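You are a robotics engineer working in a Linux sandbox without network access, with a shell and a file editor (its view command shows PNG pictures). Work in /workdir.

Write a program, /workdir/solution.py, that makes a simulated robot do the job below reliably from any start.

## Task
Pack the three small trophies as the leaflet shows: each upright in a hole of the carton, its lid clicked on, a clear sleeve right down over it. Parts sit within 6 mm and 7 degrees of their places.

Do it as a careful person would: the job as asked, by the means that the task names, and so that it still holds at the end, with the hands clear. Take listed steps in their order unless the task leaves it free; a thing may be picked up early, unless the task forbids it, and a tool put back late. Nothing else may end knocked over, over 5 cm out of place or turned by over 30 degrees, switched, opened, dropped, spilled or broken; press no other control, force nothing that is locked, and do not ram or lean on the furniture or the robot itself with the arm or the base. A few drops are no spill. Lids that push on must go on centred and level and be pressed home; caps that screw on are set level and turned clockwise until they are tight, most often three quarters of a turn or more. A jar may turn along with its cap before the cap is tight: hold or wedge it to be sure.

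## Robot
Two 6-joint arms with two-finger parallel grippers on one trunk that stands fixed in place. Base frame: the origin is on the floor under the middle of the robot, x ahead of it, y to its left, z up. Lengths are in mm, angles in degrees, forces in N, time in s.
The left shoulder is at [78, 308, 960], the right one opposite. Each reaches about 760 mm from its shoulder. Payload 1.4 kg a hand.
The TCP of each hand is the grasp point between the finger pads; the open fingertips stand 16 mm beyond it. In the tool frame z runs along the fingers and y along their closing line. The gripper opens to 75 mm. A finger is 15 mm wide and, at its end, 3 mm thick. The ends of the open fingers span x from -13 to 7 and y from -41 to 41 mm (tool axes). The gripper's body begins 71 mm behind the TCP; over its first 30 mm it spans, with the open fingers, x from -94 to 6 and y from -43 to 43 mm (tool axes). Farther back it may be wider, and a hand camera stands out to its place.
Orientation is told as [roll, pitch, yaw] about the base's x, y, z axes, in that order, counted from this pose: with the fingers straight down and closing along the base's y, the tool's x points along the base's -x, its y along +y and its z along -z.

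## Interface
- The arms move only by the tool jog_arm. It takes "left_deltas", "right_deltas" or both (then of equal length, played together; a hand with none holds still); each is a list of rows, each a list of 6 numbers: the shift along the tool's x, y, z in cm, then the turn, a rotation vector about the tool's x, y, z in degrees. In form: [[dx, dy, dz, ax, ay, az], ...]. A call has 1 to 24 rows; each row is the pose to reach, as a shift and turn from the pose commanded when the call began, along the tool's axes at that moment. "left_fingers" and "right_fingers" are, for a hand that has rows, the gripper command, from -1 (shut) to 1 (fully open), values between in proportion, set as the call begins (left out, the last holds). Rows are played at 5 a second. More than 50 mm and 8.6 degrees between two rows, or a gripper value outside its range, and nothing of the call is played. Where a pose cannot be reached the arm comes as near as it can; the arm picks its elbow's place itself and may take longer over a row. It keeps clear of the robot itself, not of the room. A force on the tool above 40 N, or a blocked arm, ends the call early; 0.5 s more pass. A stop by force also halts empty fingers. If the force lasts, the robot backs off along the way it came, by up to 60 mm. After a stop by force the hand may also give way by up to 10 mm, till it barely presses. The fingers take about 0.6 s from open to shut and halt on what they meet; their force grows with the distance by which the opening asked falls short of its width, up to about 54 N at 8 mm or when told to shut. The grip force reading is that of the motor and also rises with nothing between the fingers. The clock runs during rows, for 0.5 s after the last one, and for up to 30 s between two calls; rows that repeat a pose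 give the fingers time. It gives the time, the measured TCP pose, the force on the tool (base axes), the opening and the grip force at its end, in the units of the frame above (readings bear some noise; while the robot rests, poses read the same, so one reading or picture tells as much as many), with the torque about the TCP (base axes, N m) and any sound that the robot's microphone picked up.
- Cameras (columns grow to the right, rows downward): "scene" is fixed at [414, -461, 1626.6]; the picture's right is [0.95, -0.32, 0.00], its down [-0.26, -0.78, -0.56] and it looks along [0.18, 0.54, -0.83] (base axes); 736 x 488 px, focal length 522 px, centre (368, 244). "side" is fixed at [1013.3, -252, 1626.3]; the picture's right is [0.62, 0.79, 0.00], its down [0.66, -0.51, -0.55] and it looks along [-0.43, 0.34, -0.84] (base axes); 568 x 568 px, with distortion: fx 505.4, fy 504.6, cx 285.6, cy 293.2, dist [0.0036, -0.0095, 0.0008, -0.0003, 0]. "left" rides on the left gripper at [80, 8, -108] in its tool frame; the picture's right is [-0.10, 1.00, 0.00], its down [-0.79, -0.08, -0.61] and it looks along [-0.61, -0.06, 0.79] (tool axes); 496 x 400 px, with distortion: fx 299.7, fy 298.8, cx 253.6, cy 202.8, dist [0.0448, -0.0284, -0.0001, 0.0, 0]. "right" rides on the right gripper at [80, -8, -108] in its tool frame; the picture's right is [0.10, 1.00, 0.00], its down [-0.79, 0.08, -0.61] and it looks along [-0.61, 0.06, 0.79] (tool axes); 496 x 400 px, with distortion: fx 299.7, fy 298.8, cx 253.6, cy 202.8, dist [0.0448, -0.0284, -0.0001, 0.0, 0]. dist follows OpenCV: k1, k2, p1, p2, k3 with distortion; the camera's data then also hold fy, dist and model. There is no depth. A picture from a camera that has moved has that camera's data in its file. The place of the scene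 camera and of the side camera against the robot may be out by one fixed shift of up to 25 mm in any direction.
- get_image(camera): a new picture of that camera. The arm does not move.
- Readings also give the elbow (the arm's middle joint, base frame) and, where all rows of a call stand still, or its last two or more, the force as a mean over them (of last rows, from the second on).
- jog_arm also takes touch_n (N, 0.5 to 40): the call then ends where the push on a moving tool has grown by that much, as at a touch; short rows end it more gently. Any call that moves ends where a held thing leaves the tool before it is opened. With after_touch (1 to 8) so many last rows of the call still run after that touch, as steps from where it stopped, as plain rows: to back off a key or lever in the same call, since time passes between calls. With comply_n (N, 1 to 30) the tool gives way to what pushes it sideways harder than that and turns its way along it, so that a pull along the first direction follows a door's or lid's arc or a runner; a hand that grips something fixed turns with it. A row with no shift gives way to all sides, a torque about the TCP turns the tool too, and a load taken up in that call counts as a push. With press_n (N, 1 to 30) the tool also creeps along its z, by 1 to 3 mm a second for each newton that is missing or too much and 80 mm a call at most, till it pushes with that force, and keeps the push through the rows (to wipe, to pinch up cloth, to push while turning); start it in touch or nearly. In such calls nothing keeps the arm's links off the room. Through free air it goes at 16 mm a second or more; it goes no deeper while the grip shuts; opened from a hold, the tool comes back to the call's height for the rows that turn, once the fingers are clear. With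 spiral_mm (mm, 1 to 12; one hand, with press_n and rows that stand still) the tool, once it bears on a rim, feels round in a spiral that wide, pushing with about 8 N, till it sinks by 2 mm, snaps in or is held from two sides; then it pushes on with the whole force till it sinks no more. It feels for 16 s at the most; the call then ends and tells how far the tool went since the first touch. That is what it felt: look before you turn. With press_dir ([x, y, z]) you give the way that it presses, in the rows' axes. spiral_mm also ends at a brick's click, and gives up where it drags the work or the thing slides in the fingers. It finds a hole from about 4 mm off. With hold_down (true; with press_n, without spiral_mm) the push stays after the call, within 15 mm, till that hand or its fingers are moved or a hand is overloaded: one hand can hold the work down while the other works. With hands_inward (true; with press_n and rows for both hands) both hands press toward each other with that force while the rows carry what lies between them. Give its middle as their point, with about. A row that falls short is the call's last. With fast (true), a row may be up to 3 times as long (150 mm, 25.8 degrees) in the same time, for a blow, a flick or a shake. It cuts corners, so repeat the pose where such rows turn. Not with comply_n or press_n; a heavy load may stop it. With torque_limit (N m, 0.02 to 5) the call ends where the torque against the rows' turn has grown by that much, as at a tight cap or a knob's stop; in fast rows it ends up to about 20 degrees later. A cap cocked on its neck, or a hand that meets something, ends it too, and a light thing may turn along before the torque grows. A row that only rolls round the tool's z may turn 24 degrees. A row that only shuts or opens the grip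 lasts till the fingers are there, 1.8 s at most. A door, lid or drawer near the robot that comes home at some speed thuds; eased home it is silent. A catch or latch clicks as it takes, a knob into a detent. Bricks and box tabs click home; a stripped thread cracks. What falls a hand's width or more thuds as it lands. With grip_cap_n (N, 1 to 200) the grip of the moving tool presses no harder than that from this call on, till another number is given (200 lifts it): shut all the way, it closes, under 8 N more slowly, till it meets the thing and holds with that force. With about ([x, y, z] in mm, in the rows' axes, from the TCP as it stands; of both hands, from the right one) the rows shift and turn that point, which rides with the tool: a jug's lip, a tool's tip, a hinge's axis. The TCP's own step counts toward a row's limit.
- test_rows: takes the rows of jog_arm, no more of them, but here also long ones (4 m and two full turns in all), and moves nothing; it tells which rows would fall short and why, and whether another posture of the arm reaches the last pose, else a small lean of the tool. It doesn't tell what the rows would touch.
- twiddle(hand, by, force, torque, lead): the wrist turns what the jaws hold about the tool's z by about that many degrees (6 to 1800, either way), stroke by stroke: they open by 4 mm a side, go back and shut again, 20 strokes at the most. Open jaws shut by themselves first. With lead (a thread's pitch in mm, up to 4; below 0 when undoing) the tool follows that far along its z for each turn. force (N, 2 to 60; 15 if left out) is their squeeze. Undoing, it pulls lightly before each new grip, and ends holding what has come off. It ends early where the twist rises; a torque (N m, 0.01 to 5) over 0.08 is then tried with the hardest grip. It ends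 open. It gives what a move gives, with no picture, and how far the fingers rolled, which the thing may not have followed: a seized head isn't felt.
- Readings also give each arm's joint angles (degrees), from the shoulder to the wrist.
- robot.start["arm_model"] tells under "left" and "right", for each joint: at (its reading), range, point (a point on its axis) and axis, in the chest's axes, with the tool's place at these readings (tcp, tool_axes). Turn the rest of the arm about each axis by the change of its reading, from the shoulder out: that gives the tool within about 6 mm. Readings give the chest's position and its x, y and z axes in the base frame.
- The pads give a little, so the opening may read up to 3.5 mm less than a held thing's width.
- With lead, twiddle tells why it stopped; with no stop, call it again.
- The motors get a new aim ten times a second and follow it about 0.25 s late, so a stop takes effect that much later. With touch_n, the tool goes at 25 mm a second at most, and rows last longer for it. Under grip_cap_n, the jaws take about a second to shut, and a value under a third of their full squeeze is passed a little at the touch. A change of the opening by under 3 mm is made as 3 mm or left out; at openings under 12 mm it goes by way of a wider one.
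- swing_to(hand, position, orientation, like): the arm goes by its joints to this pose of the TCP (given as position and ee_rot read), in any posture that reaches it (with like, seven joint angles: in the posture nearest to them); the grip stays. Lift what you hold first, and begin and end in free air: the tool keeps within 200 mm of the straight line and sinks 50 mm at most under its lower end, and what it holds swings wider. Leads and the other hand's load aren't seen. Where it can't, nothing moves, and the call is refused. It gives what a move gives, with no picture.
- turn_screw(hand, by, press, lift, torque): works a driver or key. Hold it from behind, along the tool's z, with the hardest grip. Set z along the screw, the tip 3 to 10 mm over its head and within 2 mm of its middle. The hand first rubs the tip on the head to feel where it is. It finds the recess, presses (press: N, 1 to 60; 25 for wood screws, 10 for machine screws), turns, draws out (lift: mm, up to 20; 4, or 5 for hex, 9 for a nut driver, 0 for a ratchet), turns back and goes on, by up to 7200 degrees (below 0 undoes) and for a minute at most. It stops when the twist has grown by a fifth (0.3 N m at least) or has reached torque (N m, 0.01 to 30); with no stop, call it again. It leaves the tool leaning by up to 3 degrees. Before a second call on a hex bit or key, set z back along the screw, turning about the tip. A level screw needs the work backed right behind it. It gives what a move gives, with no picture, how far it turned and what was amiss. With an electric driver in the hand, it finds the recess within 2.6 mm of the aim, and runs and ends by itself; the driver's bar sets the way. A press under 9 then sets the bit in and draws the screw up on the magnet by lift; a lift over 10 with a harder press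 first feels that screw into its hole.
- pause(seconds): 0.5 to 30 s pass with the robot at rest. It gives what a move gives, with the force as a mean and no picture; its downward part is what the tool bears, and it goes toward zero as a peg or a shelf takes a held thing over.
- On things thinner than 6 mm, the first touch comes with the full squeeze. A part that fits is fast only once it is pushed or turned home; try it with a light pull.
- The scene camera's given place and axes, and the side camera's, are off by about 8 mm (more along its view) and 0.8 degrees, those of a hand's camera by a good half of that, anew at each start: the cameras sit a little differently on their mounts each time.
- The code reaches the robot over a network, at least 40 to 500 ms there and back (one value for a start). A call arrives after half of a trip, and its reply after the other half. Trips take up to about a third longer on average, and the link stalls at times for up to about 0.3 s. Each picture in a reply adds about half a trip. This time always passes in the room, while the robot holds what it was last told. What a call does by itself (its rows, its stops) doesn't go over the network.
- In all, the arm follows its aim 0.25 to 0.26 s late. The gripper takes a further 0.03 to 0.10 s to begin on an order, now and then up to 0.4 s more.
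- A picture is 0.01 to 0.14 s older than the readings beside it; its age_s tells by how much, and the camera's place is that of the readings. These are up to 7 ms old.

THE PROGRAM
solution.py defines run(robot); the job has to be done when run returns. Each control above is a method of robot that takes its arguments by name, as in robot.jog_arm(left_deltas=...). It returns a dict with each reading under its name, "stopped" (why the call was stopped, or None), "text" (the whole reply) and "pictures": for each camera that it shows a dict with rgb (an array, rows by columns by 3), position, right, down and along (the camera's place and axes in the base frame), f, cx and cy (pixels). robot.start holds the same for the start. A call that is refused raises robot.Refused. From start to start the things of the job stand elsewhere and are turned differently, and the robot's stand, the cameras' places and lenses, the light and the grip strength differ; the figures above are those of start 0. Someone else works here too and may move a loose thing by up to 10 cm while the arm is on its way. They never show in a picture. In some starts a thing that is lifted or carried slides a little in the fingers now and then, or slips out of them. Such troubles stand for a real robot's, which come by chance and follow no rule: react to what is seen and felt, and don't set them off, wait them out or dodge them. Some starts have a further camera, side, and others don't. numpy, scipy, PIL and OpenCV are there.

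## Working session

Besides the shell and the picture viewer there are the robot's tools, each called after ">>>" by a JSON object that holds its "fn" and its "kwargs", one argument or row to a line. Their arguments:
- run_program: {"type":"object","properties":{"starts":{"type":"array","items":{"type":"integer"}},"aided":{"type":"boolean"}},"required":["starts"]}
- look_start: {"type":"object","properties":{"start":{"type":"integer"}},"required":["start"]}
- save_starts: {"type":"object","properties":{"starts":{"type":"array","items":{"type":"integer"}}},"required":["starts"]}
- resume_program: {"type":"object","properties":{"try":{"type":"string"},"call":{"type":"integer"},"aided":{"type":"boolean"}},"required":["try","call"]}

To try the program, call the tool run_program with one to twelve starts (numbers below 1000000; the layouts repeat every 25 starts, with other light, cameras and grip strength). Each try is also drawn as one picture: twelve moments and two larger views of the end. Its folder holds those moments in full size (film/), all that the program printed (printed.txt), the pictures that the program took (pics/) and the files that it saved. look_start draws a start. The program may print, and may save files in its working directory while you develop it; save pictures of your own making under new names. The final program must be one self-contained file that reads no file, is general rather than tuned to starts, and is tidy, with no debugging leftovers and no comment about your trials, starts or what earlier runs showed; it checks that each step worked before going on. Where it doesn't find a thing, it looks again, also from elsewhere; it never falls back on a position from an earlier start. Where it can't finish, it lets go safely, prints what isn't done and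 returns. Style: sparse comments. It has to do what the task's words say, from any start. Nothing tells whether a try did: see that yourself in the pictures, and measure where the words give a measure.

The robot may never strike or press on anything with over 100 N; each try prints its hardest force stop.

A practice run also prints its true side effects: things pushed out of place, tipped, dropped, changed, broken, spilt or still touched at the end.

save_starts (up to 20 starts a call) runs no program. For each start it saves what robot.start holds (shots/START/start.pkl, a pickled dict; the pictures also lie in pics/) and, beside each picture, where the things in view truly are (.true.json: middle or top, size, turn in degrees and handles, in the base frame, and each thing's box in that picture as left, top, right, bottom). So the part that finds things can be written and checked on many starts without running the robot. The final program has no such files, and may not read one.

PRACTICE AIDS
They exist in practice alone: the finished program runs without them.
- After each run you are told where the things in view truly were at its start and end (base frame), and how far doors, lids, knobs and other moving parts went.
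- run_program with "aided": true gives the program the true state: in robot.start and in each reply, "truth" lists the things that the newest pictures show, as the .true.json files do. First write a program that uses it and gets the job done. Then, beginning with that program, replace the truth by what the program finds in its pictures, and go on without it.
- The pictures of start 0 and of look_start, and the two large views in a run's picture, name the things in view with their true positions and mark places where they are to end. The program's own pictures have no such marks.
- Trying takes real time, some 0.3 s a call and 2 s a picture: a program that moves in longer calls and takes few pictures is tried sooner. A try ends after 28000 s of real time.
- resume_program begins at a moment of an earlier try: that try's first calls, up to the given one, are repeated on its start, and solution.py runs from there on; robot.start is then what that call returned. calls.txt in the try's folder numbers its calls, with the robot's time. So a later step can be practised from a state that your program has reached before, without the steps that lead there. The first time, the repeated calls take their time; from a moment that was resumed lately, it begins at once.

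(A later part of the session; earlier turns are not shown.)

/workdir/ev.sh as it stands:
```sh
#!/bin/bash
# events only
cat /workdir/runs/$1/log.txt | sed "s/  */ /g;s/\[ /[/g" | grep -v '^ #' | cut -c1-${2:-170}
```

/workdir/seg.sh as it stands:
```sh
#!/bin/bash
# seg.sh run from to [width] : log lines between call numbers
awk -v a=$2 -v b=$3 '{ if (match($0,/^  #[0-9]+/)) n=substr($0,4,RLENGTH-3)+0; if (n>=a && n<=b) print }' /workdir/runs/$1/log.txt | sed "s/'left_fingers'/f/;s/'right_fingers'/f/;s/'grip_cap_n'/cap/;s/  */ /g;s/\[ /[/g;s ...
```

>>> {"fn": "run_program", "kwargs": {
  "starts": [1,6,10,15,20,21,23,76],
  "aided": true
}}

```text
start 1: the program ran to its end; ended at 1208 s after 575 calls; force stops 1, the hardest at 85 N; side effects: none; picture: runs/038_start1/film.png
truly, at the start (base frame, mm): three-cell carton middle [421.0, 272.0, 762.0], turned -44.0 degrees; small trophy middle [197.0, 587.0, 772.0], turned -141.0 degrees; clear sleeve middle [570.0, 16.0, 827.0], turned -49.0 degrees; small trophy middle [259.0, 535.0, 772.0], turned 56.0 degrees; clear sleeve middle [658.0, 89.0, 827.0], turned -136.0 degrees; small trophy middle [317.0, 478.0, 772.0], turned -124.0 degrees; clear sleeve middle [724.0, 150.0, 827.0], turned -49.0 degrees; small lid middle [519.0, 93.0, 766.0], turned -49.0 degrees; small lid middle [587.0, 152.0, 766.0], turned -49.0 degrees; small lid middle [655.0, 211.0, 766.0], turned -49.0 degrees; small crate middle [258.0, 533.0, 773.0], turned -42.0 degrees; two-handled cup middle [105.0, 703.0, 779.0], turned -48.0 degrees; champion plate middle [24.0, 644.0, 778.0], turned -48.0 degrees; slotted block middle [24.0, 644.0, 758.0], turned -48.0 degrees; upper deck middle [184.0, 808.0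, 781.0], turned -48.0 degrees; knobbed lid middle [-38.0, 750.0, 762.0], turned -48.0 degrees
truly, at the end (base frame, mm): three-cell carton middle [418.0, 273.0, 762.0], turned -44.0 degrees; small trophy middle [412.0, 272.0, 822.0], turned -172.0 degrees; clear sleeve middle [589.0, 5.0, 827.0], turned -54.0 degrees; small trophy middle [358.0, 324.0, 822.0], turned -103.0 degrees; clear sleeve middle [660.0, 87.0, 827.0], turned -135.0 degrees; small trophy middle [471.0, 218.0, 822.0], turned 173.0 degrees; clear sleeve middle [725.0, 149.0, 827.0], turned -48.0 degrees; small lid middle [501.0, 126.0, 763.0], turned 36.0 degrees; small lid middle [417.0, 273.0, 909.0], turned -74.0 degrees; small lid middle [475.0, 217.0, 909.0], turned -34.0 degrees; small crate middle [258.0, 533.0, 773.0], turned -42.0 degrees
Trying again: a lid slipped from the left hand.
Trying again: no lid can be reached.
Trying again: the left hand missed the lid.
Trying again: the left hand missed the lid.
Trying again: the left hand missed the lid.
Trying again: the left hand missed the lid.
Trying again: the left hand missed the lid.
Trying again: the left hand missed the lid.
Giving up: too much went wrong.
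Not done: lid in cell 1, sleeve in cell 1, sleeve in cell 2, sleeve in cell 3.

start 6: the program ran to its end; ended at 874 s after 578 calls; force stops 0; side effects: none; picture: runs/038_start6/film.png
truly, at the start (base frame, mm): three-cell carton middle [558.0, -16.0, 763.0], turned -88.0 degrees; small trophy middle [608.0, 368.0, 773.0], turned 178.0 degrees; clear sleeve middle [566.0, -304.0, 828.0], turned -85.0 degrees; small trophy middle [620.0, 288.0, 773.0], turned 15.0 degrees; clear sleeve middle [668.0, -295.0, 828.0], turned -85.0 degrees; small trophy middle [626.0, 206.0, 773.0], turned -165.0 degrees; clear sleeve middle [769.0, -286.0, 828.0], turned -85.0 degrees; small lid middle [570.0, -211.0, 767.0], turned -85.0 degrees; small lid middle [660.0, -203.0, 767.0], turned -85.0 degrees; small lid middle [750.0, -196.0, 767.0], turned -85.0 degrees; sleeve tray middle [664.0, -255.0, 750.0], turned -85.0 degrees
truly, at the end (base frame, mm): three-cell carton middle [556.0, -17.0, 763.0], turned -88.0 degrees; small trophy middle [555.0, -96.0, 822.0], turned 159.0 degrees; clear sleeve middle [560.0, -99.0, 850.0], turned -62.0 degrees; small trophy middle [553.0, 69.0, 822.0], turned 89.0 degrees; clear sleeve middle [553.0, 66.0, 850.0], turned -56.0 degrees; small trophy middle [552.0, -15.0, 822.0], turned 150.0 degrees; clear sleeve middle [554.0, -16.0, 850.0], turned -85.0 degrees; small lid middle [556.0, -17.0, 909.0], turned -42.0 degrees; small lid middle [559.0, -98.0, 909.0], turned -52.0 degrees; small lid middle [553.0, 64.0, 909.0], turned -53.0 degrees; champion plate middle [500.0, 523.0, 779.0], turned -88.0 degrees; slotted block middle [500.0, 523.0, 758.0], turned -88.0 degrees; small crate middle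 [618.0, 287.0, 774.0], turned -84.0 degrees; two-handled cup middle [600.0, 517.0, 780.0], turned -88.0 degrees
Trying again: a lid slipped from the right hand.
All three trophies are packed.

start 10: the program ran to its end; ended at 949 s after 506 calls; force stops 0; side effects: none; picture: runs/038_start10/film.png
truly, at the start (base frame, mm): three-cell carton middle [421.0, -20.0, 752.0], turned -117.0 degrees; small trophy middle [470.0, 355.0, 762.0], turned 166.0 degrees; clear sleeve middle [365.0, -309.0, 817.0], turned -46.0 degrees; small trophy middle [465.0, 274.0, 762.0], turned 3.0 degrees; clear sleeve middle [474.0, -323.0, 817.0], turned -100.0 degrees; small trophy middle [454.0, 193.0, 762.0], turned -177.0 degrees; clear sleeve middle [574.0, -341.0, 817.0], turned -100.0 degrees; small lid middle [401.0, -217.0, 756.0], turned -100.0 degrees; small lid middle [490.0, -233.0, 756.0], turned -100.0 degrees; small lid middle [579.0, -248.0, 756.0], turned -100.0 degrees; small crate middle [463.0, 274.0, 763.0], turned -96.0 degrees; champion plate middle [432.0, 514.0, 768.0], turned -96.0 degrees; slotted block middle [432.0, 514.0, 747.0], turned -96.0 degrees; two-handled cup middle [530.0, 494.0, 769.0], turned -96.0 degrees; sleeve tray middle [481.0, -284.0, 739.0], turned -100.0 degrees; folded yellow t-shirt middle [440.0, -523.0, 785.0], turned -96.0 degrees
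truly, at the end (base frame, mm): three-cell carton middle [420.0, -20.0, 752.0], turned -117.0 degrees; small trophy middle [380.0, -90.0, 811.0], turned 160.0 degrees; clear sleeve middle [365.0, -309.0, 817.0], turned -46.0 degrees; small trophy middle [457.0, 57.0, 811.0], turned 85.0 degrees; clear sleeve middle [474.0, -323.0, 817.0], turned -100.0 degrees; small trophy middle [417.0, -22.0, 811.0], turned -152.0 degrees; clear sleeve middle [574.0, -341.0, 817.0], turned -100.0 degrees; small lid middle [498.0, -14.0, 749.0], turned -144.0 degrees; small lid middle [456.0, 52.0, 898.0], turned -33.0 degrees; small lid middle [421.0, -19.0, 898.0], turned -36.0 degrees; folded yellow t-shirt middle [440.0, -523.0, 785.0], turned -96.0 degrees; small crate middle [463.0, 274.0, 763.0], turned -96.0 degrees; champion plate middle [432.0, 514.0, 768.0], turned -96.0 degrees; folded yellow t-shirt middle [448.0, -518.0, 763.0], turned -95.0 degrees; sleeve tray middle [481.0, -284.0, 739.0], turned -100.0 degrees; slotted block middle [432.0, 514.0, 747.0], turned -96.0 degrees
Trying again: a lid slipped from the right hand.
Trying again: no lid can be reached.
Trying again: no lid can be reached.
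Trying again: no lid can be reached.
Trying again: no lid can be reached.
Trying again: no lid can be reached.
Trying again: no lid can be reached.
Trying again: no lid can be reached.
Giving up: too much went wrong.
Not done: lid in cell 3, sleeve in cell 1, sleeve in cell 2, sleeve in cell 3.

start 15: the program ran to its end; ended at 1721 s after 963 calls; force stops 0; side effects: none; picture: runs/038_start15/film.png
truly, at the start (base frame, mm): three-cell carton middle [567.0, -24.0, 766.0], turned -89.0 degrees; small trophy middle [576.0, 352.0, 776.0], turned 171.0 degrees; clear sleeve middle [532.0, -303.0, 831.0], turned -94.0 degrees; small trophy middle [578.0, 271.0, 776.0], turned 8.0 degrees; clear sleeve middle [634.0, -309.0, 831.0], turned -94.0 degrees; small trophy middle [574.0, 189.0, 776.0], turned -172.0 degrees; clear sleeve middle [736.0, -316.0, 831.0], turned -94.0 degrees; small lid middle [550.0, -212.0, 770.0], turned -94.0 degrees; small lid middle [640.0, -218.0, 770.0], turned -94.0 degrees; small lid middle [730.0, -224.0, 770.0], turned -94.0 degrees; champion plate middle [490.0, 515.0, 782.0], turned -89.0 degrees; slotted block middle [490.0, 515.0, 762.0], turned -89.0 degrees; small crate middle [577.0, 270.0, 777.0], turned -91.0 degrees; two-handled cup middle [590.0, 507.0, 783.0], turned -89.0 degrees; knobbed lid middle [512.0, 635.0, 766.0], turned -89.0 degrees; sleeve tray middle [636.0, -270.0, 753.0], turned -94.0 degrees
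truly, at the end (base frame, mm): three-cell carton middle [566.0, -22.0, 766.0], turned -88.0 degrees; small trophy middle [564.0, -101.0, 826.0], turned 151.0 degrees; clear sleeve middle [569.0, -103.0, 853.0], turned -73.0 degrees; small trophy middle [562.0, -25.0, 826.0], turned -153.0 degrees; clear sleeve middle [561.0, 58.0, 853.0], turned -57.0 degrees; small trophy middle [566.0, 54.0, 826.0], turned -60.0 degrees; clear sleeve middle [565.0, -23.0, 853.0], turned -79.0 degrees; small lid middle [568.0, -103.0, 913.0], turned -50.0 degrees; small lid middle [566.0, -22.0, 913.0], turned -81.0 degrees; small lid middle [564.0, 58.0, 913.0], turned -52.0 degrees; champion plate middle [490.0, 515.0, 782.0], turned -89.0 degrees; slotted block middle [490.0, 515.0, 762.0], turned -89.0 degrees; small crate middle [577.0, 270.0, 777.0], turned -91.0 degrees; two-handled cup middle [590.0, 507.0, 783.0], turned -89.0 degrees; folded yellow t-shirt middle [629.0, -513.0, 799.0], turned -89.0 degrees
Trying again: a trophy slipped from the left hand.
Trying again: no trophy can be reached.
Trying again: a lid slipped from the right hand.
Trying again: no lid can be reached.
Trying again: no lid can be reached.
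Trying again: no lid can be reached.
Trying again: the carton is not where it was.
Trying again: a sleeve is nowhere to be seen.
All three trophies are packed.

start 20: the program ran to its end; ended at 933 s after 512 calls; force stops 0; side effects: none; picture: runs/038_start20/film.png
truly, at the start (base frame, mm): three-cell carton middle [495.0, -123.0, 762.0], turned -105.0 degrees; small trophy middle [558.0, 265.0, 772.0], turned 170.0 degrees; clear sleeve middle [438.0, -386.0, 827.0], turned 87.0 degrees; small trophy middle [558.0, 184.0, 772.0], turned 7.0 degrees; clear sleeve middle [529.0, -417.0, 827.0], turned -100.0 degrees; small trophy middle [553.0, 103.0, 772.0], turned -173.0 degrees; clear sleeve middle [629.0, -434.0, 827.0], turned -100.0 degrees; small lid middle [455.0, -311.0, 766.0], turned -100.0 degrees; small lid middle [544.0, -326.0, 766.0], turned -100.0 degrees; small lid middle [633.0, -342.0, 766.0], turned -100.0 degrees; champion plate middle [502.0, 420.0, 778.0], turned -96.0 degrees; slotted block middle [502.0, 420.0, 757.0], turned -96.0 degrees; two-handled cup middle [600.0, 400.0, 779.0], turned -96.0 degrees; small crate middle [557.0, 184.0, 773.0], turned -92.0 degrees; knobbed lid middle [539.0, 537.0, 762.0], turned -96.0 degrees; sleeve tray middle [535.0, -378.0, 749.0], turned -100.0 degrees
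truly, at the end (base frame, mm): three-cell carton middle [494.0, -123.0, 762.0], turned -105.0 degrees; small trophy middle [470.0, -198.0, 821.0], turned 138.0 degrees; clear sleeve middle [439.0, -388.0, 827.0], turned 86.0 degrees; small trophy middle [515.0, -40.0, 821.0], turned 80.0 degrees; clear sleeve middle [529.0, -417.0, 827.0], turned -100.0 degrees; small trophy middle [490.0, -121.0, 821.0], turned 165.0 degrees; clear sleeve middle [629.0, -434.0, 827.0], turned -100.0 degrees; small lid middle [494.0, -122.0, 908.0], turned -33.0 degrees; small lid middle [612.0, -253.0, 759.0], turned -100.0 degrees; small lid middle [514.0, -45.0, 908.0], turned -51.0 degrees; champion plate middle [502.0, 420.0, 778.0], turned -96.0 degrees; slotted block middle [502.0, 420.0, 757.0], turned -96.0 degrees; sleeve tray middle [535.0, -378.0, 749.0], turned -100.0 degrees; two-handled cup middle [600.0, 400.0, 779.0], turned -96.0 degrees; small crate middle [557.0, 184.0, 773.0], turned -92.0 degrees; knobbed lid middle [539.0, 537.0, 762.0], turned -96.0 degrees
Trying again: a lid slipped from the right hand.
Trying again: no lid can be reached.
Trying again: no lid can be reached.
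Trying again: no lid can be reached.
Trying again: no lid can be reached.
Trying again: no lid can be reached.
Trying again: no lid can be reached.
Trying again: no lid can be reached.
Giving up: too much went wrong.
Not done: lid in cell 3, sleeve in cell 1, sleeve in cell 2, sleeve in cell 3.

start 21: the program ran to its end; ended at 1107 s after 562 calls; force stops 0; side effects: none; picture: runs/038_start21/film.png
truly, at the start (base frame, mm): three-cell carton middle [569.0, 13.0, 765.0], turned -87.0 degrees; small trophy middle [576.0, 393.0, 775.0], turned 180.0 degrees; clear sleeve middle [549.0, -268.0, 830.0], turned -88.0 degrees; small trophy middle [591.0, 314.0, 775.0], turned 17.0 degrees; clear sleeve middle [650.0, -266.0, 830.0], turned -88.0 degrees; small trophy middle [600.0, 233.0, 775.0], turned -163.0 degrees; clear sleeve middle [752.0, -263.0, 830.0], turned -88.0 degrees; small lid middle [558.0, -176.0, 769.0], turned -88.0 degrees; small lid middle [648.0, -174.0, 769.0], turned -88.0 degrees; small lid middle [738.0, -171.0, 769.0], turned -88.0 degrees; champion plate middle [474.0, 549.0, 781.0], turned -87.0 degrees; slotted block middle [474.0, 549.0, 761.0], turned -87.0 degrees; two-handled cup middle [575.0, 544.0, 782.0], turned -87.0 degrees; small crate middle [589.0, 313.0, 776.0], turned -82.0 degrees; knobbed lid middle [492.0, 670.0, 765.0], turned -87.0 degrees; sleeve tray middle [649.0, -226.0, 752.0], turned -88.0 degrees
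truly, at the end (base frame, mm): three-cell carton middle [567.0, 12.0, 765.0], turned -88.0 degrees; small trophy middle [565.0, -67.0, 824.0], turned 155.0 degrees; clear sleeve middle [549.0, -268.0, 830.0], turned -88.0 degrees; small trophy middle [564.0, 97.0, 824.0], turned 89.0 degrees; clear sleeve middle [650.0, -266.0, 830.0], turned -88.0 degrees; small trophy middle [564.0, 15.0, 824.0], turned 126.0 degrees; clear sleeve middle [752.0, -263.0, 830.0], turned -88.0 degrees; small lid middle [799.0, -112.0, 762.0], turned -104.0 degrees; small lid middle [569.0, -69.0, 912.0], turned -52.0 degrees; small lid middle [566.0, 12.0, 912.0], turned -49.0 degrees; champion plate middle [474.0, 549.0, 781.0], turned -87.0 degrees; small crate middle [589.0, 313.0, 776.0], turned -82.0 degrees; slotted block middle [474.0, 549.0, 761.0], turned -87.0 degrees; two-handled cup middle [575.0, 544.0, 782.0], turned -87.0 degrees; folded yellow t-shirt middle [647.0, -474.0, 798.0], turned -87.0 degrees; folded yellow t-shirt middle [654.0, -468.0, 777.0], turned -86.0 degrees
Trying again: a trophy slipped from the left hand.
Trying again: a lid slipped from the left hand.
Trying again: no lid can be reached.
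Trying again: no lid can be reached.
Trying again: no lid can be reached.
Trying again: no lid can be reached.
Trying again: no lid can be reached.
Trying again: no lid can be reached.
Trying again: no lid can be reached.
Giving up: too much went wrong.
Not done: lid in cell 1, sleeve in cell 1, sleeve in cell 2, sleeve in cell 3.

start 23: the program ran to its end; ended at 2610 s after 1119 calls; force stops 0; side effects: small cup on the floor; small lid on the floor; small sleeve on the floor; picture: runs/038_start23/film.png
truly, at the start (base frame, mm): three-cell carton middle [439.0, 43.0, 758.0], turned -85.0 degrees; small trophy middle [422.0, 424.0, 768.0], turned 179.0 degrees; clear sleeve middle [454.0, -246.0, 823.0], turned -85.0 degrees; small trophy middle [435.0, 344.0, 768.0], turned 16.0 degrees; clear sleeve middle [546.0, -233.0, 823.0], turned -84.0 degrees; small trophy middle [443.0, 262.0, 768.0], turned -164.0 degrees; clear sleeve middle [658.0, -228.0, 823.0], turned -85.0 degrees; small lid middle [458.0, -153.0, 762.0], turned -85.0 degrees; small lid middle [548.0, -145.0, 762.0], turned -85.0 degrees; small lid middle [638.0, -138.0, 762.0], turned -85.0 degrees; small crate middle [434.0, 343.0, 769.0], turned -83.0 degrees; champion plate middle [361.0, 571.0, 774.0], turned -84.0 degrees; slotted block middle [361.0, 571.0, 754.0], turned -84.0 degrees; sleeve tray middle [552.0, -197.0, 745.0], turned -85.0 degrees; two-handled cup middle [461.0, 570.0, 775.0], turned -84.0 degrees; knobbed lid middle [374.0, 693.0, 758.0], turned -84.0 degrees
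truly, at the end (base frame, mm): three-cell carton middle [436.0, 49.0, 758.0], turned -84.0 degrees; small trophy middle [440.0, -31.0, 818.0], turned 174.0 degrees; clear sleeve middle [443.0, -33.0, 845.0], turned -61.0 degrees; small trophy middle [598.0, -336.0, 25.0], turned -62.0 degrees; clear sleeve middle [573.0, -343.0, 35.0], turned 100.0 degrees; small trophy middle [436.0, 54.0, 818.0], turned 81.0 degrees; clear sleeve middle [586.0, 95.0, 776.0], turned 44.0 degrees; small lid middle [444.0, -32.0, 905.0], turned -38.0 degrees; small lid middle [683.0, -330.0, 45.0], turned 110.0 degrees; small lid middle [436.0, 49.0, 905.0], turned -37.0 degrees; small crate middle [434.0, 344.0, 769.0], turned -83.0 degrees; champion plate middle [361.0, 571.0, 774.0], turned -84.0 degrees; folded yellow t-shirt middle [576.0, -444.0, 791.0], turned -84.0 degrees; two-handled cup middle [461.0, 570.0, 775.0], turned -84.0 degrees; folded yellow t-shirt middle [583.0, -438.0, 770.0], turned -83.0 degrees; slotted block middle [361.0, 571.0, 754.0], turned -84.0 degrees
Trying again: a trophy slipped from the left hand.
Trying again: a sleeve slipped from the right hand.
Trying again: the sleeve is not where it was.
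Trying again: the carton is not where it was.
Trying again: the sleeve is not where it was.
Trying again: the sleeve is not where it was.
Trying again: the sleeve is not where it was.
Trying again: the left arm was held up (None).
Trying again: the left arm was held up (None).
Trying again: the sleeve is not where it was.
Trying again: the sleeve is not where it was.
Trying again: the sleeve is not where it was.
Trying again: the sleeve is not where it was.
Giving up: too much went wrong.
Not done: sleeve in cell 1, sleeve in cell 2.

start 76: the program ran to its end; ended at 1004 s after 556 calls; force stops 0; side effects: none; picture: runs/038_start76/film.png
truly, at the start (base frame, mm): three-cell carton middle [421.0, 272.0, 765.0], turned -44.0 degrees; small trophy middle [197.0, 587.0, 775.0], turned -141.0 degrees; clear sleeve middle [570.0, 16.0, 830.0], turned -49.0 degrees; small trophy middle [259.0, 535.0, 775.0], turned 56.0 degrees; clear sleeve middle [658.0, 89.0, 830.0], turned -136.0 degrees; small trophy middle [317.0, 478.0, 775.0], turned -124.0 degrees; clear sleeve middle [724.0, 150.0, 830.0], turned -49.0 degrees; small lid middle [519.0, 93.0, 769.0], turned -49.0 degrees; small lid middle [587.0, 152.0, 769.0], turned -49.0 degrees; small lid middle [655.0, 211.0, 769.0], turned -49.0 degrees; small crate middle [258.0, 533.0, 776.0], turned -42.0 degrees; sleeve tray middle [621.0, 113.0, 752.0], turned -49.0 degrees
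truly, at the end (base frame, mm): three-cell carton middle [420.0, 271.0, 765.0], turned -44.0 degrees; small trophy middle [416.0, 269.0, 824.0], turned -149.0 degrees; clear sleeve middle [558.0, 21.0, 830.0], turned -52.0 degrees; small trophy middle [361.0, 323.0, 824.0], turned -103.0 degrees; clear sleeve middle [658.0, 89.0, 830.0], turned -136.0 degrees; small trophy middle [473.0, 215.0, 824.0], turned 172.0 degrees; clear sleeve middle [724.0, 150.0, 830.0], turned -49.0 degrees; small lid middle [478.0, 215.0, 911.0], turned -43.0 degrees; small lid middle [420.0, 271.0, 911.0], turned -77.0 degrees; small lid middle [362.0, 328.0, 911.0], turned -21.0 degrees; small crate middle [258.0, 533.0, 776.0], turned -42.0 degrees
Trying again: a lid slipped from the left hand.
Trying again: the sleeve is not where it was.
Trying again: the sleeve is not where it was.
Trying again: the sleeve is not where it was.
Trying again: the sleeve is not where it was.
Trying again: the sleeve is not where it was.
Trying again: the sleeve is not where it was.
Trying again: the sleeve is not where it was.
Giving up: too much went wrong.
Not done: sleeve in cell 1, sleeve in cell 2, sleeve in cell 3.
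```

```bash
cd /workdir && ./ev.sh 038_start76 150 | awk '/advance sleeve/{f=1} f' | head -50; echo; grep -n "DROP" runs/038_*/log.txt | sed 's/  */ /g' | cut -c1-150
```

```text
== advance sleeve #398 t=None
== grasp left sleeve [569.2 18.6 747.9] ax[0. 0. 1.] m0.41 n513 e5.9 h145 tilt 40 q [29.22 45.75 66.89 27.57 91.71 2.28]
 track#403 sleeve [567.7 20. 747.3] ax[0. 0. 1.] m0.40 n166 e3.2 moved [-1.5 1.4 -0.5] 0.2deg 0.1s
== DROP sleeve [564.7 21. 773.3] ax[0.01 -0. 1. ] m0.40 n166 e3.2
== advance sleeve #411 t=646.9
== set_in left cell 0 q [-6.32 -17.77 141.26 16.59 88.38 -2.09]
 track#417 sleeve [358. 329. 947.9] ax[0.01 -0. 1. ] m0.16 n116 e0.1 moved [0. 0. 0.] 0.0deg 0.5s
 track#417 carton [417.9 273.6 744.3] ax[0. -0. 1.] m0.73 n215 e7.5 moved [0. 0. 0.] 0.0deg 0.5s
 track#417 lid0 [360.4 330.5 893. ] ax[0. 0. 1.] m0.41 n189 e3.5 moved [0. 0. 0.] 0.0deg 0.5s
Trying again: the sleeve is not where it was.
== survey (False,) {}
 crate [255.3 536.1 745.9] ax[0. -0. 1.] m0.65 n47 e1.0
 carton [418.9 272.8 744.9] ax[0. -0. 1.] m0.54 n450 e6.7
 sleeve [356.7 328.8 953. ] ax[0.01 -0. 1. ] m0.16 n116 e0.1
 trophy2 [478.7 216. 746.1] ax[-0.01 0. 1. ] m0.64 n78 e4.2
 lid2 [477.4 216.3 892.1] ax[-0.02 -0. 1. ] m0.44 n278 e4.6
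 trophy1 [418.7 271.1 748. ] ax[0.01 0.01 1. ] m0.68 n62 e4.1
 trophy0 [360.5 328.9 748.2] ax[0.01 0.01 1. ] m0.66 n66 e4.1
 lid0 [361.4 329.4 893.8] ax[0. 0. 1.] m0.41 n189 e3.5
 lid1 [419.8 272.4 893.5] ax[0. 0.01 1. ] m0.57 n259 e6.5
 sleeve [658.9 91.9 747.3] ax[0. 0. 1.] m0.30 n369 e2.9
 sleeve [724. 152. 747.2] ax[0. 0. 1.] m0.29 n415 e2.8
 cal [0.09 0.13 -0.02 3.66 0.93 1.44] [0.97 -3.39 -5.54 -0.53 0.09 -0.23] [-1.07 3.76 -1.08 -0.06 -0.04 -0.04]
 cal [-1.08 -0.41 -0.94 -1.91 1.33 -1.66] [-0.14 -4.87 -5.62 -0.21 0.52 -0.62] [-0.27 -0.18 2.13 0.11 -0.01 0.25]
== advance sleeve #433 t=686.5
== set_in left cell 0 q [-5.93 -17.64 141.02 16.68 88.75 -1.77]
 track#439 sleeve [359.8 328.8 948.2] ax[0. -0. 1.] m0.19 n146 e0.5 moved [0. 0. 0.] 0.0deg 0.5s
 track#439 carton [418.9 272.8 744.9] ax[0. -0. 1.] m0.72 n194 e7.0 moved [0. 0. 0.] 0.0deg 0.5s
 track#439 lid0 [361.4 329.4 893.8] ax[0. 0. 1.] m0.43 n185 e3.7 moved [0. 0. 0.] 0.0deg 0.5s
Trying again: the sleeve is not where it was.
== survey (True,) {}
 crate [255.2 536.4 745.4] ax[0. -0. 1.] m0.76 n86 e2.4
 carton [418.7 273. 745.3] ax[0. -0. 1.] m0.55 n543 e7.8
 sleeve [358.8 328. 952.5] ax[0.01 -0. 1. ] m0.19 n146 e0.5
 trophy2 [478.4 216.1 746.5] ax[-0.01 0. 1. ] m0.64 n78 e4.2
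 lid2 [477.2 216.6 892.5] ax[-0.02 -0. 1. ] m0.44 n278 e4.6
 trophy1 [418.5 271.2 748.4] ax[0.01 0.01 1. ] m0.68 n62 e4.1
 trophy0 [360.3 329.1 748.5] ax[0.01 0.01 1. ] m0.66 n66 e4.1
 lid0 [361.2 329.8 894.1] ax[0. 0. 1.] m0.43 n185 e3.7
 lid1 [419.6 272.8 893.8] ax[0. 0.01 1. ] m0.57 n259 e6.5
 sleeve [724.7 152.7 747.6] ax[0. 0. 1.] m0.33 n425 e3.6
 sleeve [660.2 92.6 747.1] ax[-0. -0. 1.] m0.30 n349 e2.9
 cal [0.09 0.13 -0.02 3.66 0.93 1.44] [0.97 -3.39 -5.54 -0.53 0.09 -0.23] [-1.07 3.76 -1.08 -0.06 -0.04 -0.04]
 cal [-1.08 -0.41 -0.94 -1.91 1.33 -1.66] [-0.14 -4.87 -5.62 -0.21 0.52 -0.62] [-0.27 -0.18 2.13 0.11 -0.01 0.25]
== advance sleeve #455 t=750.0
== set_in left cell 0 q [-6.07 -17.71 140.98 16.8 88.61 -1.83]
 track#461 sleeve [359.4 328.3 948.1] ax[0.01 -0. 1. ] m0.12 n188 e-0.4 moved [0. 0. 0.] 0.0deg 0.5s
 track#461 carton [418.7 273. 745.3] ax[0. -0. 1.] m0.74 n153 e6.4 moved [0. 0. 0.] 0.0deg 0.5s
 track#461 lid0 [361.2 329.8 894.1] ax[0. 0. 1.] m0.39 n189 e3.2 moved [0. 0. 0.] 0.0deg 0.5s
Trying again: the sleeve is not where it was.

runs/038_start1/log.txt:321:== DROP lid [494.2 194.7 920.1] ax[-0.03 0. 1. ] m0.46 n182 e4.1
runs/038_start10/log.txt:375:== DROP lid [ 435.1 -162.5 847.9] ax[-0.12 -0.03 0.99] m0.61 n171 e5.9
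runs/038_start15/log.txt:96:== DROP trophy [672.3 189.9 850.2] ax[-0.95 -0.16 0.28] m0.63 n191 e6.5
runs/038_start15/log.txt:457:== DROP lid [ 648.4 -173.6 855.1] ax[-0.07 -0.01 1. ] m0.55 n171 e5.1
runs/038_start15/log.txt:1138:== DROP sleeve [633.2 -19.6 957.1] ax[-0.09 -0.04 1. ] m0.46 n135 e3.6
runs/038_start20/log.txt:391:== DROP lid [ 528.2 -228.6 911.8] ax[-0.11 -0.01 0.99] m0.63 n176 e6.2
runs/038_start21/log.txt:263:== DROP trophy [552. 179.7 915.7] ax[-0.05 -0.86 0.52] m0.39 n176 e3.1
runs/038_start21/log.txt:404:== DROP lid [632.8 -41.9 918.7] ax[-0.1 0.17 0.98] m0.55 n180 e5.2
runs/038_start23/log.txt:246:== DROP trophy [418.8 239.1 833.1] ax[ 0.95 -0.16 0.28] m0.38 n165 e2.9
runs/038_start23/log.txt:504:== DROP lid [ 548.3 -140.4 750.5] ax[-0.01 -0. 1. ] m0.58 n174 e5.5
runs/038_start23/log.txt:710:== DROP sleeve [430.7 125.2 941. ] ax[ 0.01 -0.01 1. ] m0.41 n164 e3.3
runs/038_start6/log.txt:375:== DROP lid [ 627.2 -182.6 881.8] ax[-0.13 0.12 0.98] m0.62 n165 e5.9
runs/038_start6/log.txt:770:== DROP sleeve [ 770. -290.2 746.1] ax[0. 0.01 1. ] m0.45 n104 e3.0
runs/038_start76/log.txt:401:== DROP lid [653.6 213.9 783.3] ax[-0.01 0. 1. ] m0.46 n176 e3.9
runs/038_start76/log.txt:586:== DROP sleeve [564.7 21. 773.3] ax[ 0.01 -0. 1. ] m0.40 n166 e3.2
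```

```bash
cd /workdir && ./ev.sh 038_start1 150 | awk '/DROP/{f=1} f' | grep -v '^ \(crate\|carton\|trophy\|cal\|sleeve\|lid[0-9]\)' | head -60; grep -n "force" runs/038_start1/log.txt | sed 's/  */ /g' | cut -c1-330
```

```text
== DROP lid [494.2 194.7 920.1] ax[-0.03 0. 1. ] m0.46 n182 e4.1
Trying again: a lid slipped from the left hand.
== survey (False,) {}
 seated? trophy 2 [-0.8 0.5 0.1] 0.2 True
 seated? trophy 1 [-0.2 0.4 0. ] 0.3 True
 seated? trophy 0 [0.5 -0.3 0.1] 0.4 True
 lid [653.6 213.9 748.7] ax[0. -0. 1.] m0.63 n265 e7.7
 lid [585.8 154.7 746.9] ax[-0. 0. 1.] m0.54 n195 e5.3
 lid [480. 137.5 768.4] ax[0.84 -0.17 -0.52] m0.40 n383 e4.8
== advance lid #248 t=489.7
== grasp left lid [653.6 213.9 748.7] ax[0. -0. 1.] m0.63 n265 e7.7 h37 tilt 51 q [4.39 54.19 83.45 -6.29 73. -14.49]
 track#252 lid [653.3 213.4 747.6] ax[-0.01 0. 1. ] m0.54 n171 e4.9 moved [-0.3 -0.5 -1.1] 0.6deg 0.2s
== advance lid #258 t=529.0
== set_in left cell 2 q [10.94 2.49 126.55 0.31 89.64 -0.29]
 track#264 lid [474.3 218.7 920.4] ax[0.02 -0. 1. ] m0.48 n176 e4.2 moved [-0.7 -0.2 0.8] 0.8deg 0.4s
 track#264 trophy2 [474.8 218.7 746.5] ax[0.01 0. 1. ] m0.63 n165 e6.0 moved [-0.6 -0.1 0.1] 0.6deg 0.4s
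 track#272 lid [477.2 218.9 904.2] ax[0. 0.01 1. ] m0.47 n164 e3.9 moved [0.5 -0. -0. ] 0.6deg 0.4s
 track#272 trophy2 [475. 217.1 747. ] ax[0.01 0.01 1. ] m0.53 n140 e4.4 moved [0.1 -1.6 0.5] 0.4deg 0.4s
 creep (10, 1) True [1.9 0.7 0.4] #291
 track#297 lid2 [475.3 218.7 891.6] ax[0.01 0.01 1. ] m0.53 n262 e6.0 moved [-1.3 -0. -0.4] 0.4deg 0.4s
 track#297 trophy2 [475. 217.3 746.6] ax[0.01 0.01 1. ] m0.60 n58 e3.3 moved [0. 0.2 -0.4] 0.3deg 0.4s
== advance lid #297 t=None
== grasp left lid [585.8 154.7 746.9] ax[-0. 0. 1.] m0.54 n195 e5.3 h38 tilt 39 q [20.78 51.39 80.61 16.9 115.01 35.17]
 track#302 lid [586.7 156.8 746.5] ax[-0.01 -0. 1. ] m0.58 n167 e5.4 moved [0.8 2. -0.4] 0.7deg 0.2s
== advance lid #309 t=605.6
== set_in left cell 1 q [4.16 -5.14 127.49 18.4 90.31 0.63]
 track#315 lid [416.1 271.6 922.5] ax[0.01 0. 1. ] m0.54 n162 e4.9 moved [-1.3 -0.3 2.3] 0.6deg 0.4s
 track#315 trophy1 [413.9 273. 746.8] ax[0.01 0.01 1. ] m0.68 n171 e6.8 moved [-3. -1. 0.3] 0.7deg 0.4s
 track#324 lid [416.2 273.8 903.7] ax[-0.01 0. 1. ] m0.59 n156 e5.3 moved [0.9 0.1 -0.4] 1.1deg 0.5s
 track#324 trophy1 [414.2 272. 746.9] ax[0.01 0.02 1. ] m0.55 n139 e4.5 moved [0.3 -1. 0.1] 0.6deg 0.5s
 creep (10, 1) True [2.6 0.5 0.5] #339
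 track#345 lid1 [415.8 273.5 891.4] ax[0. 0.01 1. ] m0.53 n271 e6.1 moved [-0.4 -0.9 -0.5] 0.7deg 0.4s
 track#345 trophy1 [413.7 272. 746.5] ax[0.01 0.01 1. ] m0.64 n66 e3.9 moved [-0.5 -0. -0.4] 0.6deg 0.4s
== advance lid #345 t=None
Trying again: no lid can be reached.
== survey (False,) {}
 seated? trophy 0 [-0.3 0.4 0.1] 0.1 True
 lid [480.2 135.6 772.5] ax[0.83 -0.26 -0.49] m0.55 n249 e6.2
== advance lid #371 t=714.8
== grasp left lid [480.2 135.6 772.5] ax[0.83 -0.26 -0.49] m0.55 n249 e6.2 h3 tilt 120 q [22.52 62.81 55.4 61.42 93.87 2.82]
 track#375 lid [479.2 140.1 769.4] ax[0.83 -0.42 -0.37] m0.67 n124 e5.7 moved [-0.9 4.4 -3.1] 11.5deg 0.2s
Trying again: the left hand missed the lid.
== survey (True,) {}
 seated? trophy 0 [-0.7 0.7 0. ] 0.2 True
 lid [483.6 137.4 768.9] ax[0.79 -0.5 -0.35] m0.47 n344 e5.7
== advance lid #410 t=813.1
== grasp left lid [483.6 137.4 768.9] ax[0.79 -0.5 -0.35] m0.47 n344 e5.7 h3 tilt 115 q [22.37 58.22 64.4 52.88 90.5 -10.76]
 track#414 lid [484.4 137.2 768.3] ax[0.77 -0.55 -0.33] m0.69 n114 e5.6 moved [0.9 -0.2 -0.6] 3.0deg 0.2s
Trying again: the left hand missed the lid.
== survey (True,) {}
 seated? trophy 0 [-1. 0. -0.2] 0.2 True
 lid [483.5 137. 768.6] ax[0.77 -0.54 -0.34] m0.51 n484 e7.7
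== advance lid #448 t=904.4
== grasp left lid [483.5 137. 768.6] ax[0.77 -0.54 -0.34] m0.51 n484 e7.7 h3 tilt 120 q [21.94 51.98 76.12 41.71 88.48 -13.45]
 track#452 lid [483.7 138.2 768. ] ax[0.76 -0.56 -0.33] m0.62 n107 e4.7 moved [0.2 1.3 -0.6] 1.1deg 0.2s
Trying again: the left hand missed the lid.
== survey (True,) {}
 seated? trophy 0 [-1. -0.2 0.2] 0.2 True
 lid [483.6 137.9 768.1] ax[0.76 -0.56 -0.33] m0.47 n306 e5.5
== advance lid #485 t=991.8
563: #384 t=749.4 l 2 {'left_fingers': 0.81} p [488.8, 126.5, 776.9] F [6.4, -1.8, 1.0] gap 68.4 0.1 stopped in row 1 (left hand): the force on the tool passed its limit at 85 N (the readings are from after the stop); the commanded pose is now the measured one {'stops so far': '1, the hardest at 85 N', 'stopped in row 1 (left ha
```

```bash
cd /workdir && ./seg.sh 038_start76 403 420 200; echo; ./seg.sh 038_start1 375 386 200; ./seg.sh 038_start1 414 424 200
```

```text
 track#403 sleeve [567.7 20. 747.3] ax[0. 0. 1.] m0.40 n166 e3.2 moved [-1.5 1.4 -0.5] 0.2deg
 #404 l 3 p [547.6 17.4 927.3] F [-3.9 2.0 -1.0] gap 75.1 0.1 
 #405 l 1 p [550.3 17.6 926.8] F [-2.4 1.6 -0.8] gap 75.1 0.0 
 #406 l 1 p [549.8 18.7 926.7] F [6.4 -3.6 -0.4] gap 75.1 0.1 
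 # settle 2 [-1.3 -1.3 -0.2] -> [0.9 -0.2 -1.1]
 #407 l 4 p [562.0 10.0 908.0] F [-4.5 2.9 0.1] gap 75.1 0.0 
 #408 l 1 {cap: 16 f: -1.0} p [562.2 10.0 908.2] F [-1.8 2.1 -0.4] gap 72.4 15.2 
 #409 l 4 p [560.8 11.2 934.4] F [-0.9 -0.5 -1.9] gap 72.4 14.7 
== DROP sleeve [564.7 21. 773.3] ax[0.01 -0. 1. ] m0.40 n166 e3.2
 #410 l 3 {f: 1.0} p [560.9 11.2 935.8] F [-0.4 0.9 -1.7] gap 75.1 0.1 
 #411 l 3 {f: -1.0} p [560.8 11.1 937.2] F [0.0 0.7 -0.4] gap 72.1 13.1 
== advance sleeve #411
== set_in left cell 0 q [-6.32 -17.77 141.26 16.59 88.38 -2.09]
 #412 l 21 p [356.5 326.4 1105.2] F [5.7 -1.1 5.3] gap 72.1 13.1 
 #413 r 18 {f: 1.0} p [409.3 162.7 877.3] F [-0.6 -3.0 3.4] gap 74.5 0.1 
 #415 r 6 {f: 1.0} p [328.3 161.7 863.7] F [2.7 1.6 -1.6] gap 74.5 0.0 
 track#417 sleeve [358. 329. 947.9] ax[0.01 -0. 1. ] m0.16 n116 e0.1 moved [0. 0. 0.] 0.0deg
 track#417 carton [417.9 273.6 744.3] ax[0. -0. 1.] m0.73 n215 e7.5 moved [0. 0. 0.] 0.0deg
 track#417 lid0 [360.4 330.5 893. ] ax[0. 0. 1.] m0.41 n189 e3.5 moved [0. 0. 0.] 0.0deg
 #418 l 2 p [356.0 325.2 1110.1] F [-2.1 -0.5 -3.1] gap 71.8 12.6 
Trying again: the sleeve is not where it was.
 #419 l 1 p [356.0 325.2 1110.1] F [-1.1 0.0 -1.6] gap 71.8 13.5 
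== survey (False,) {}
 #420 r 18 p [364.3 -361.4 1095.9] F [1.3 0.8 -1.6] gap 74.5 0.0 

 track#375 lid [479.2 140.1 769.4] ax[0.83 -0.42 -0.37] m0.67 n124 e5.7 moved [-0.9 4.4 -3.1] 11.5deg
 #376 l 4 p [489.7 121.8 844.2] F [4.6 -2.0 4.6] gap 68.1 0.0 
 #377 l 5 p [511.7 110.9 838.0] F [-3.0 1.7 8.2] gap 67.8 0.0 
 #378 l 1 p [512.8 111.9 836.3] F [5.9 -2.3 11.1] gap 68.1 0.2 
 #379 l 1 p [514.3 110.8 834.5] F [2.2 0.5 14.6] gap 67.8 0.0 
 # settle 2 [28.5 -18.2 31.9] -> [31.1 -18.2 28.2]
 #380 l 12 p [522.1 101.9 830.1] F [-2.7 1.9 11.9] gap 68.1 0.1 
 #381 l 1 p [521.1 101.8 828.9] F [0.5 0.5 16.4] gap 68.1 0.2 
 #382 l 1 p [521.0 101.5 826.7] F [-0.4 1.8 20.6] gap 68.1 0.0 
 # settle 2 [35.3 -26.2 47.7] -> [34.5 -25.5 43.9]
 #383 l 1 {cap: 200 f: -1.0} p [520.1 93.0 827.4] F [-4.0 0.0 18.6] gap 0.0 42.0 
 #384 l 2 {f: 0.81} p [488.8 126.5 776.9] F [6.4 -1.8 1.0] gap 68.4 0.1 stopped in row 1 (left hand): the force on the tool passed its limit at 85 N (the readings are from after the stop); the command
 #385 l 6 p [478.1 129.3 822.0] F [-8.6 4.1 -0.8] gap 68.4 0.1 {'stops so far': '1 the hardest at 85 N'}
Trying again: the left hand missed the lid.
== survey (True,) {}
 #386 l 15 p [360.4 359.8 1116.1] F [-0.7 -0.2 -3.8] gap 68.4 0.0 {'stops so far': '1 the hardest at 85 N'}
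 track#414 lid [484.4 137.2 768.3] ax[0.77 -0.55 -0.33] m0.69 n114 e5.6 moved [0.9 -0.2 -0.6] 3.0deg
 #415 l 7 p [487.9 125.5 798.5] F [0.2 0.2 0.0] gap 68.1 0.0 {'stops so far': '1 the hardest at 85 N'}
 #416 l 1 p [487.2 125.8 797.2] F [6.7 -4.4 -0.2] gap 68.1 0.1 {'stops so far': '1 the hardest at 85 N'}
 #417 l 1 p [489.5 125.7 802.1] F [-9.0 2.7 -0.3] gap 68.1 0.0 {'stops so far': '1 the hardest at 85 N'}
 # settle 2 [-1.8 0.2 -3.4] -> [-0.4 0.2 -0.4]
 #418 l 5 p [487.8 123.9 774.4] F [6.2 -2.0 -1.6] gap 68.1 0.0 {'stops so far': '1 the hardest at 85 N'}
 #419 l 1 p [489.7 125.5 774.5] F [-10.0 4.3 0.1] gap 68.1 0.2 {'stops so far': '1 the hardest at 85 N'}
 #420 l 1 p [492.9 122.9 775.7] F [-9.7 3.5 0.4] gap 68.1 0.1 {'stops so far': '1 the hardest at 85 N'}
 # settle 2 [-3.3 1.6 -2.6] -> [1. -0.7 -1.9]
 #421 l 1 {cap: 200 f: -1.0} p [494.0 122.1 775.9] F [2.6 -2.0 -0.3] gap 39.6 54.6 {'stops so far': '1 the hardest at 85 N'}
 #422 l 2 {f: 0.81} p [493.9 122.1 775.7] F [1.8 -1.3 0.7] gap 68.4 0.1 {'stops so far': '1 the hardest at 85 N'}
 #423 l 6 p [486.8 125.8 821.7] F [0.8 0.0 -0.4] gap 68.4 0.0 {'stops so far': '1 the hardest at 85 N'}
Trying again: the left hand missed the lid.
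== survey (True,) {}
 #424 l 15 p [361.6 362.6 1114.9] F [1.9 -0.7 1.0] gap 68.4 0.1 {'stops so far': '1 the hardest at 85 N'}
```

```bash
cd /workdir && ls runs | sed 's/_.*//' | uniq -c | tail -18 | tr '\n' ';'; echo; grep -l "All three" runs/0[23]*/log.txt | wc -l; grep -H "slipped" runs/0{2*,30,31,32,33,34,35,36,37}_*/log.txt | cut -c1-150; grep -H "held thing left" runs/*/log.txt | sed 's/  */ /g' | cut -c1-260
```

```text
      3 021;      1 022;      1 023;      1 024;      1 025;      8 026;     12 027;      1 028;      1 029;      1 030;      1 031;      1 032;      1 033;      1 034;      1 035;      8 036;      8 037;      8 038;
30
runs/036_start218/log.txt:Trying again: a sleeve slipped from the right hand.
runs/036_start218/log.txt:Trying again: a sleeve slipped from the right hand.
runs/037_start52/log.txt:Trying again: a sleeve slipped from the left hand.
runs/013_start13/log.txt: #7 t=13.8 l 17 p [438.0, 189.4, 876.2] F [-6.1, 1.7, 0.1] gap 20.5 0.1 stopped in row 6 (left hand): the held thing left the tool; the commanded pose is now the measured one {'stopped in row 6 (left hand)': 'the held thing left the to
runs/013_start13/log.txt:<run_path>.Trouble: the left arm was held up (stopped in row 6 (left hand): the held thing left the tool; the commanded pose is now the measured one)
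runs/036_start218/log.txt: #367 t=636.2 r 5 p [469.1, -360.6, 925.8] F [1.6, 0.8, 0.4] gap 57.4 0.0 stopped in row 5 (right hand): the held thing left the tool; the commanded pose is now the measured one {'stopped in row 5 (right hand)': 'the held thing left t
runs/036_start218/log.txt: #401 t=713.2 r 5 p [470.7, -359.0, 927.3] F [-1.3, 1.2, -0.9] gap 42.3 0.1 stopped in row 5 (right hand): the held thing left the tool; the commanded pose is now the measured one {'stopped in row 5 (right hand)': 'the held thing left
runs/037_start52/log.txt: #523 t=855.3 l 16 p [443.2, 317.3, 1086.7] F [-0.5, -1.3, -1.2] gap 44.7 0.1 stopped in row 16 (left hand): the held thing left the tool; the commanded pose is now the measured one {'heard': 'thud', 'stopped in row 16 (left hand)': 't
```

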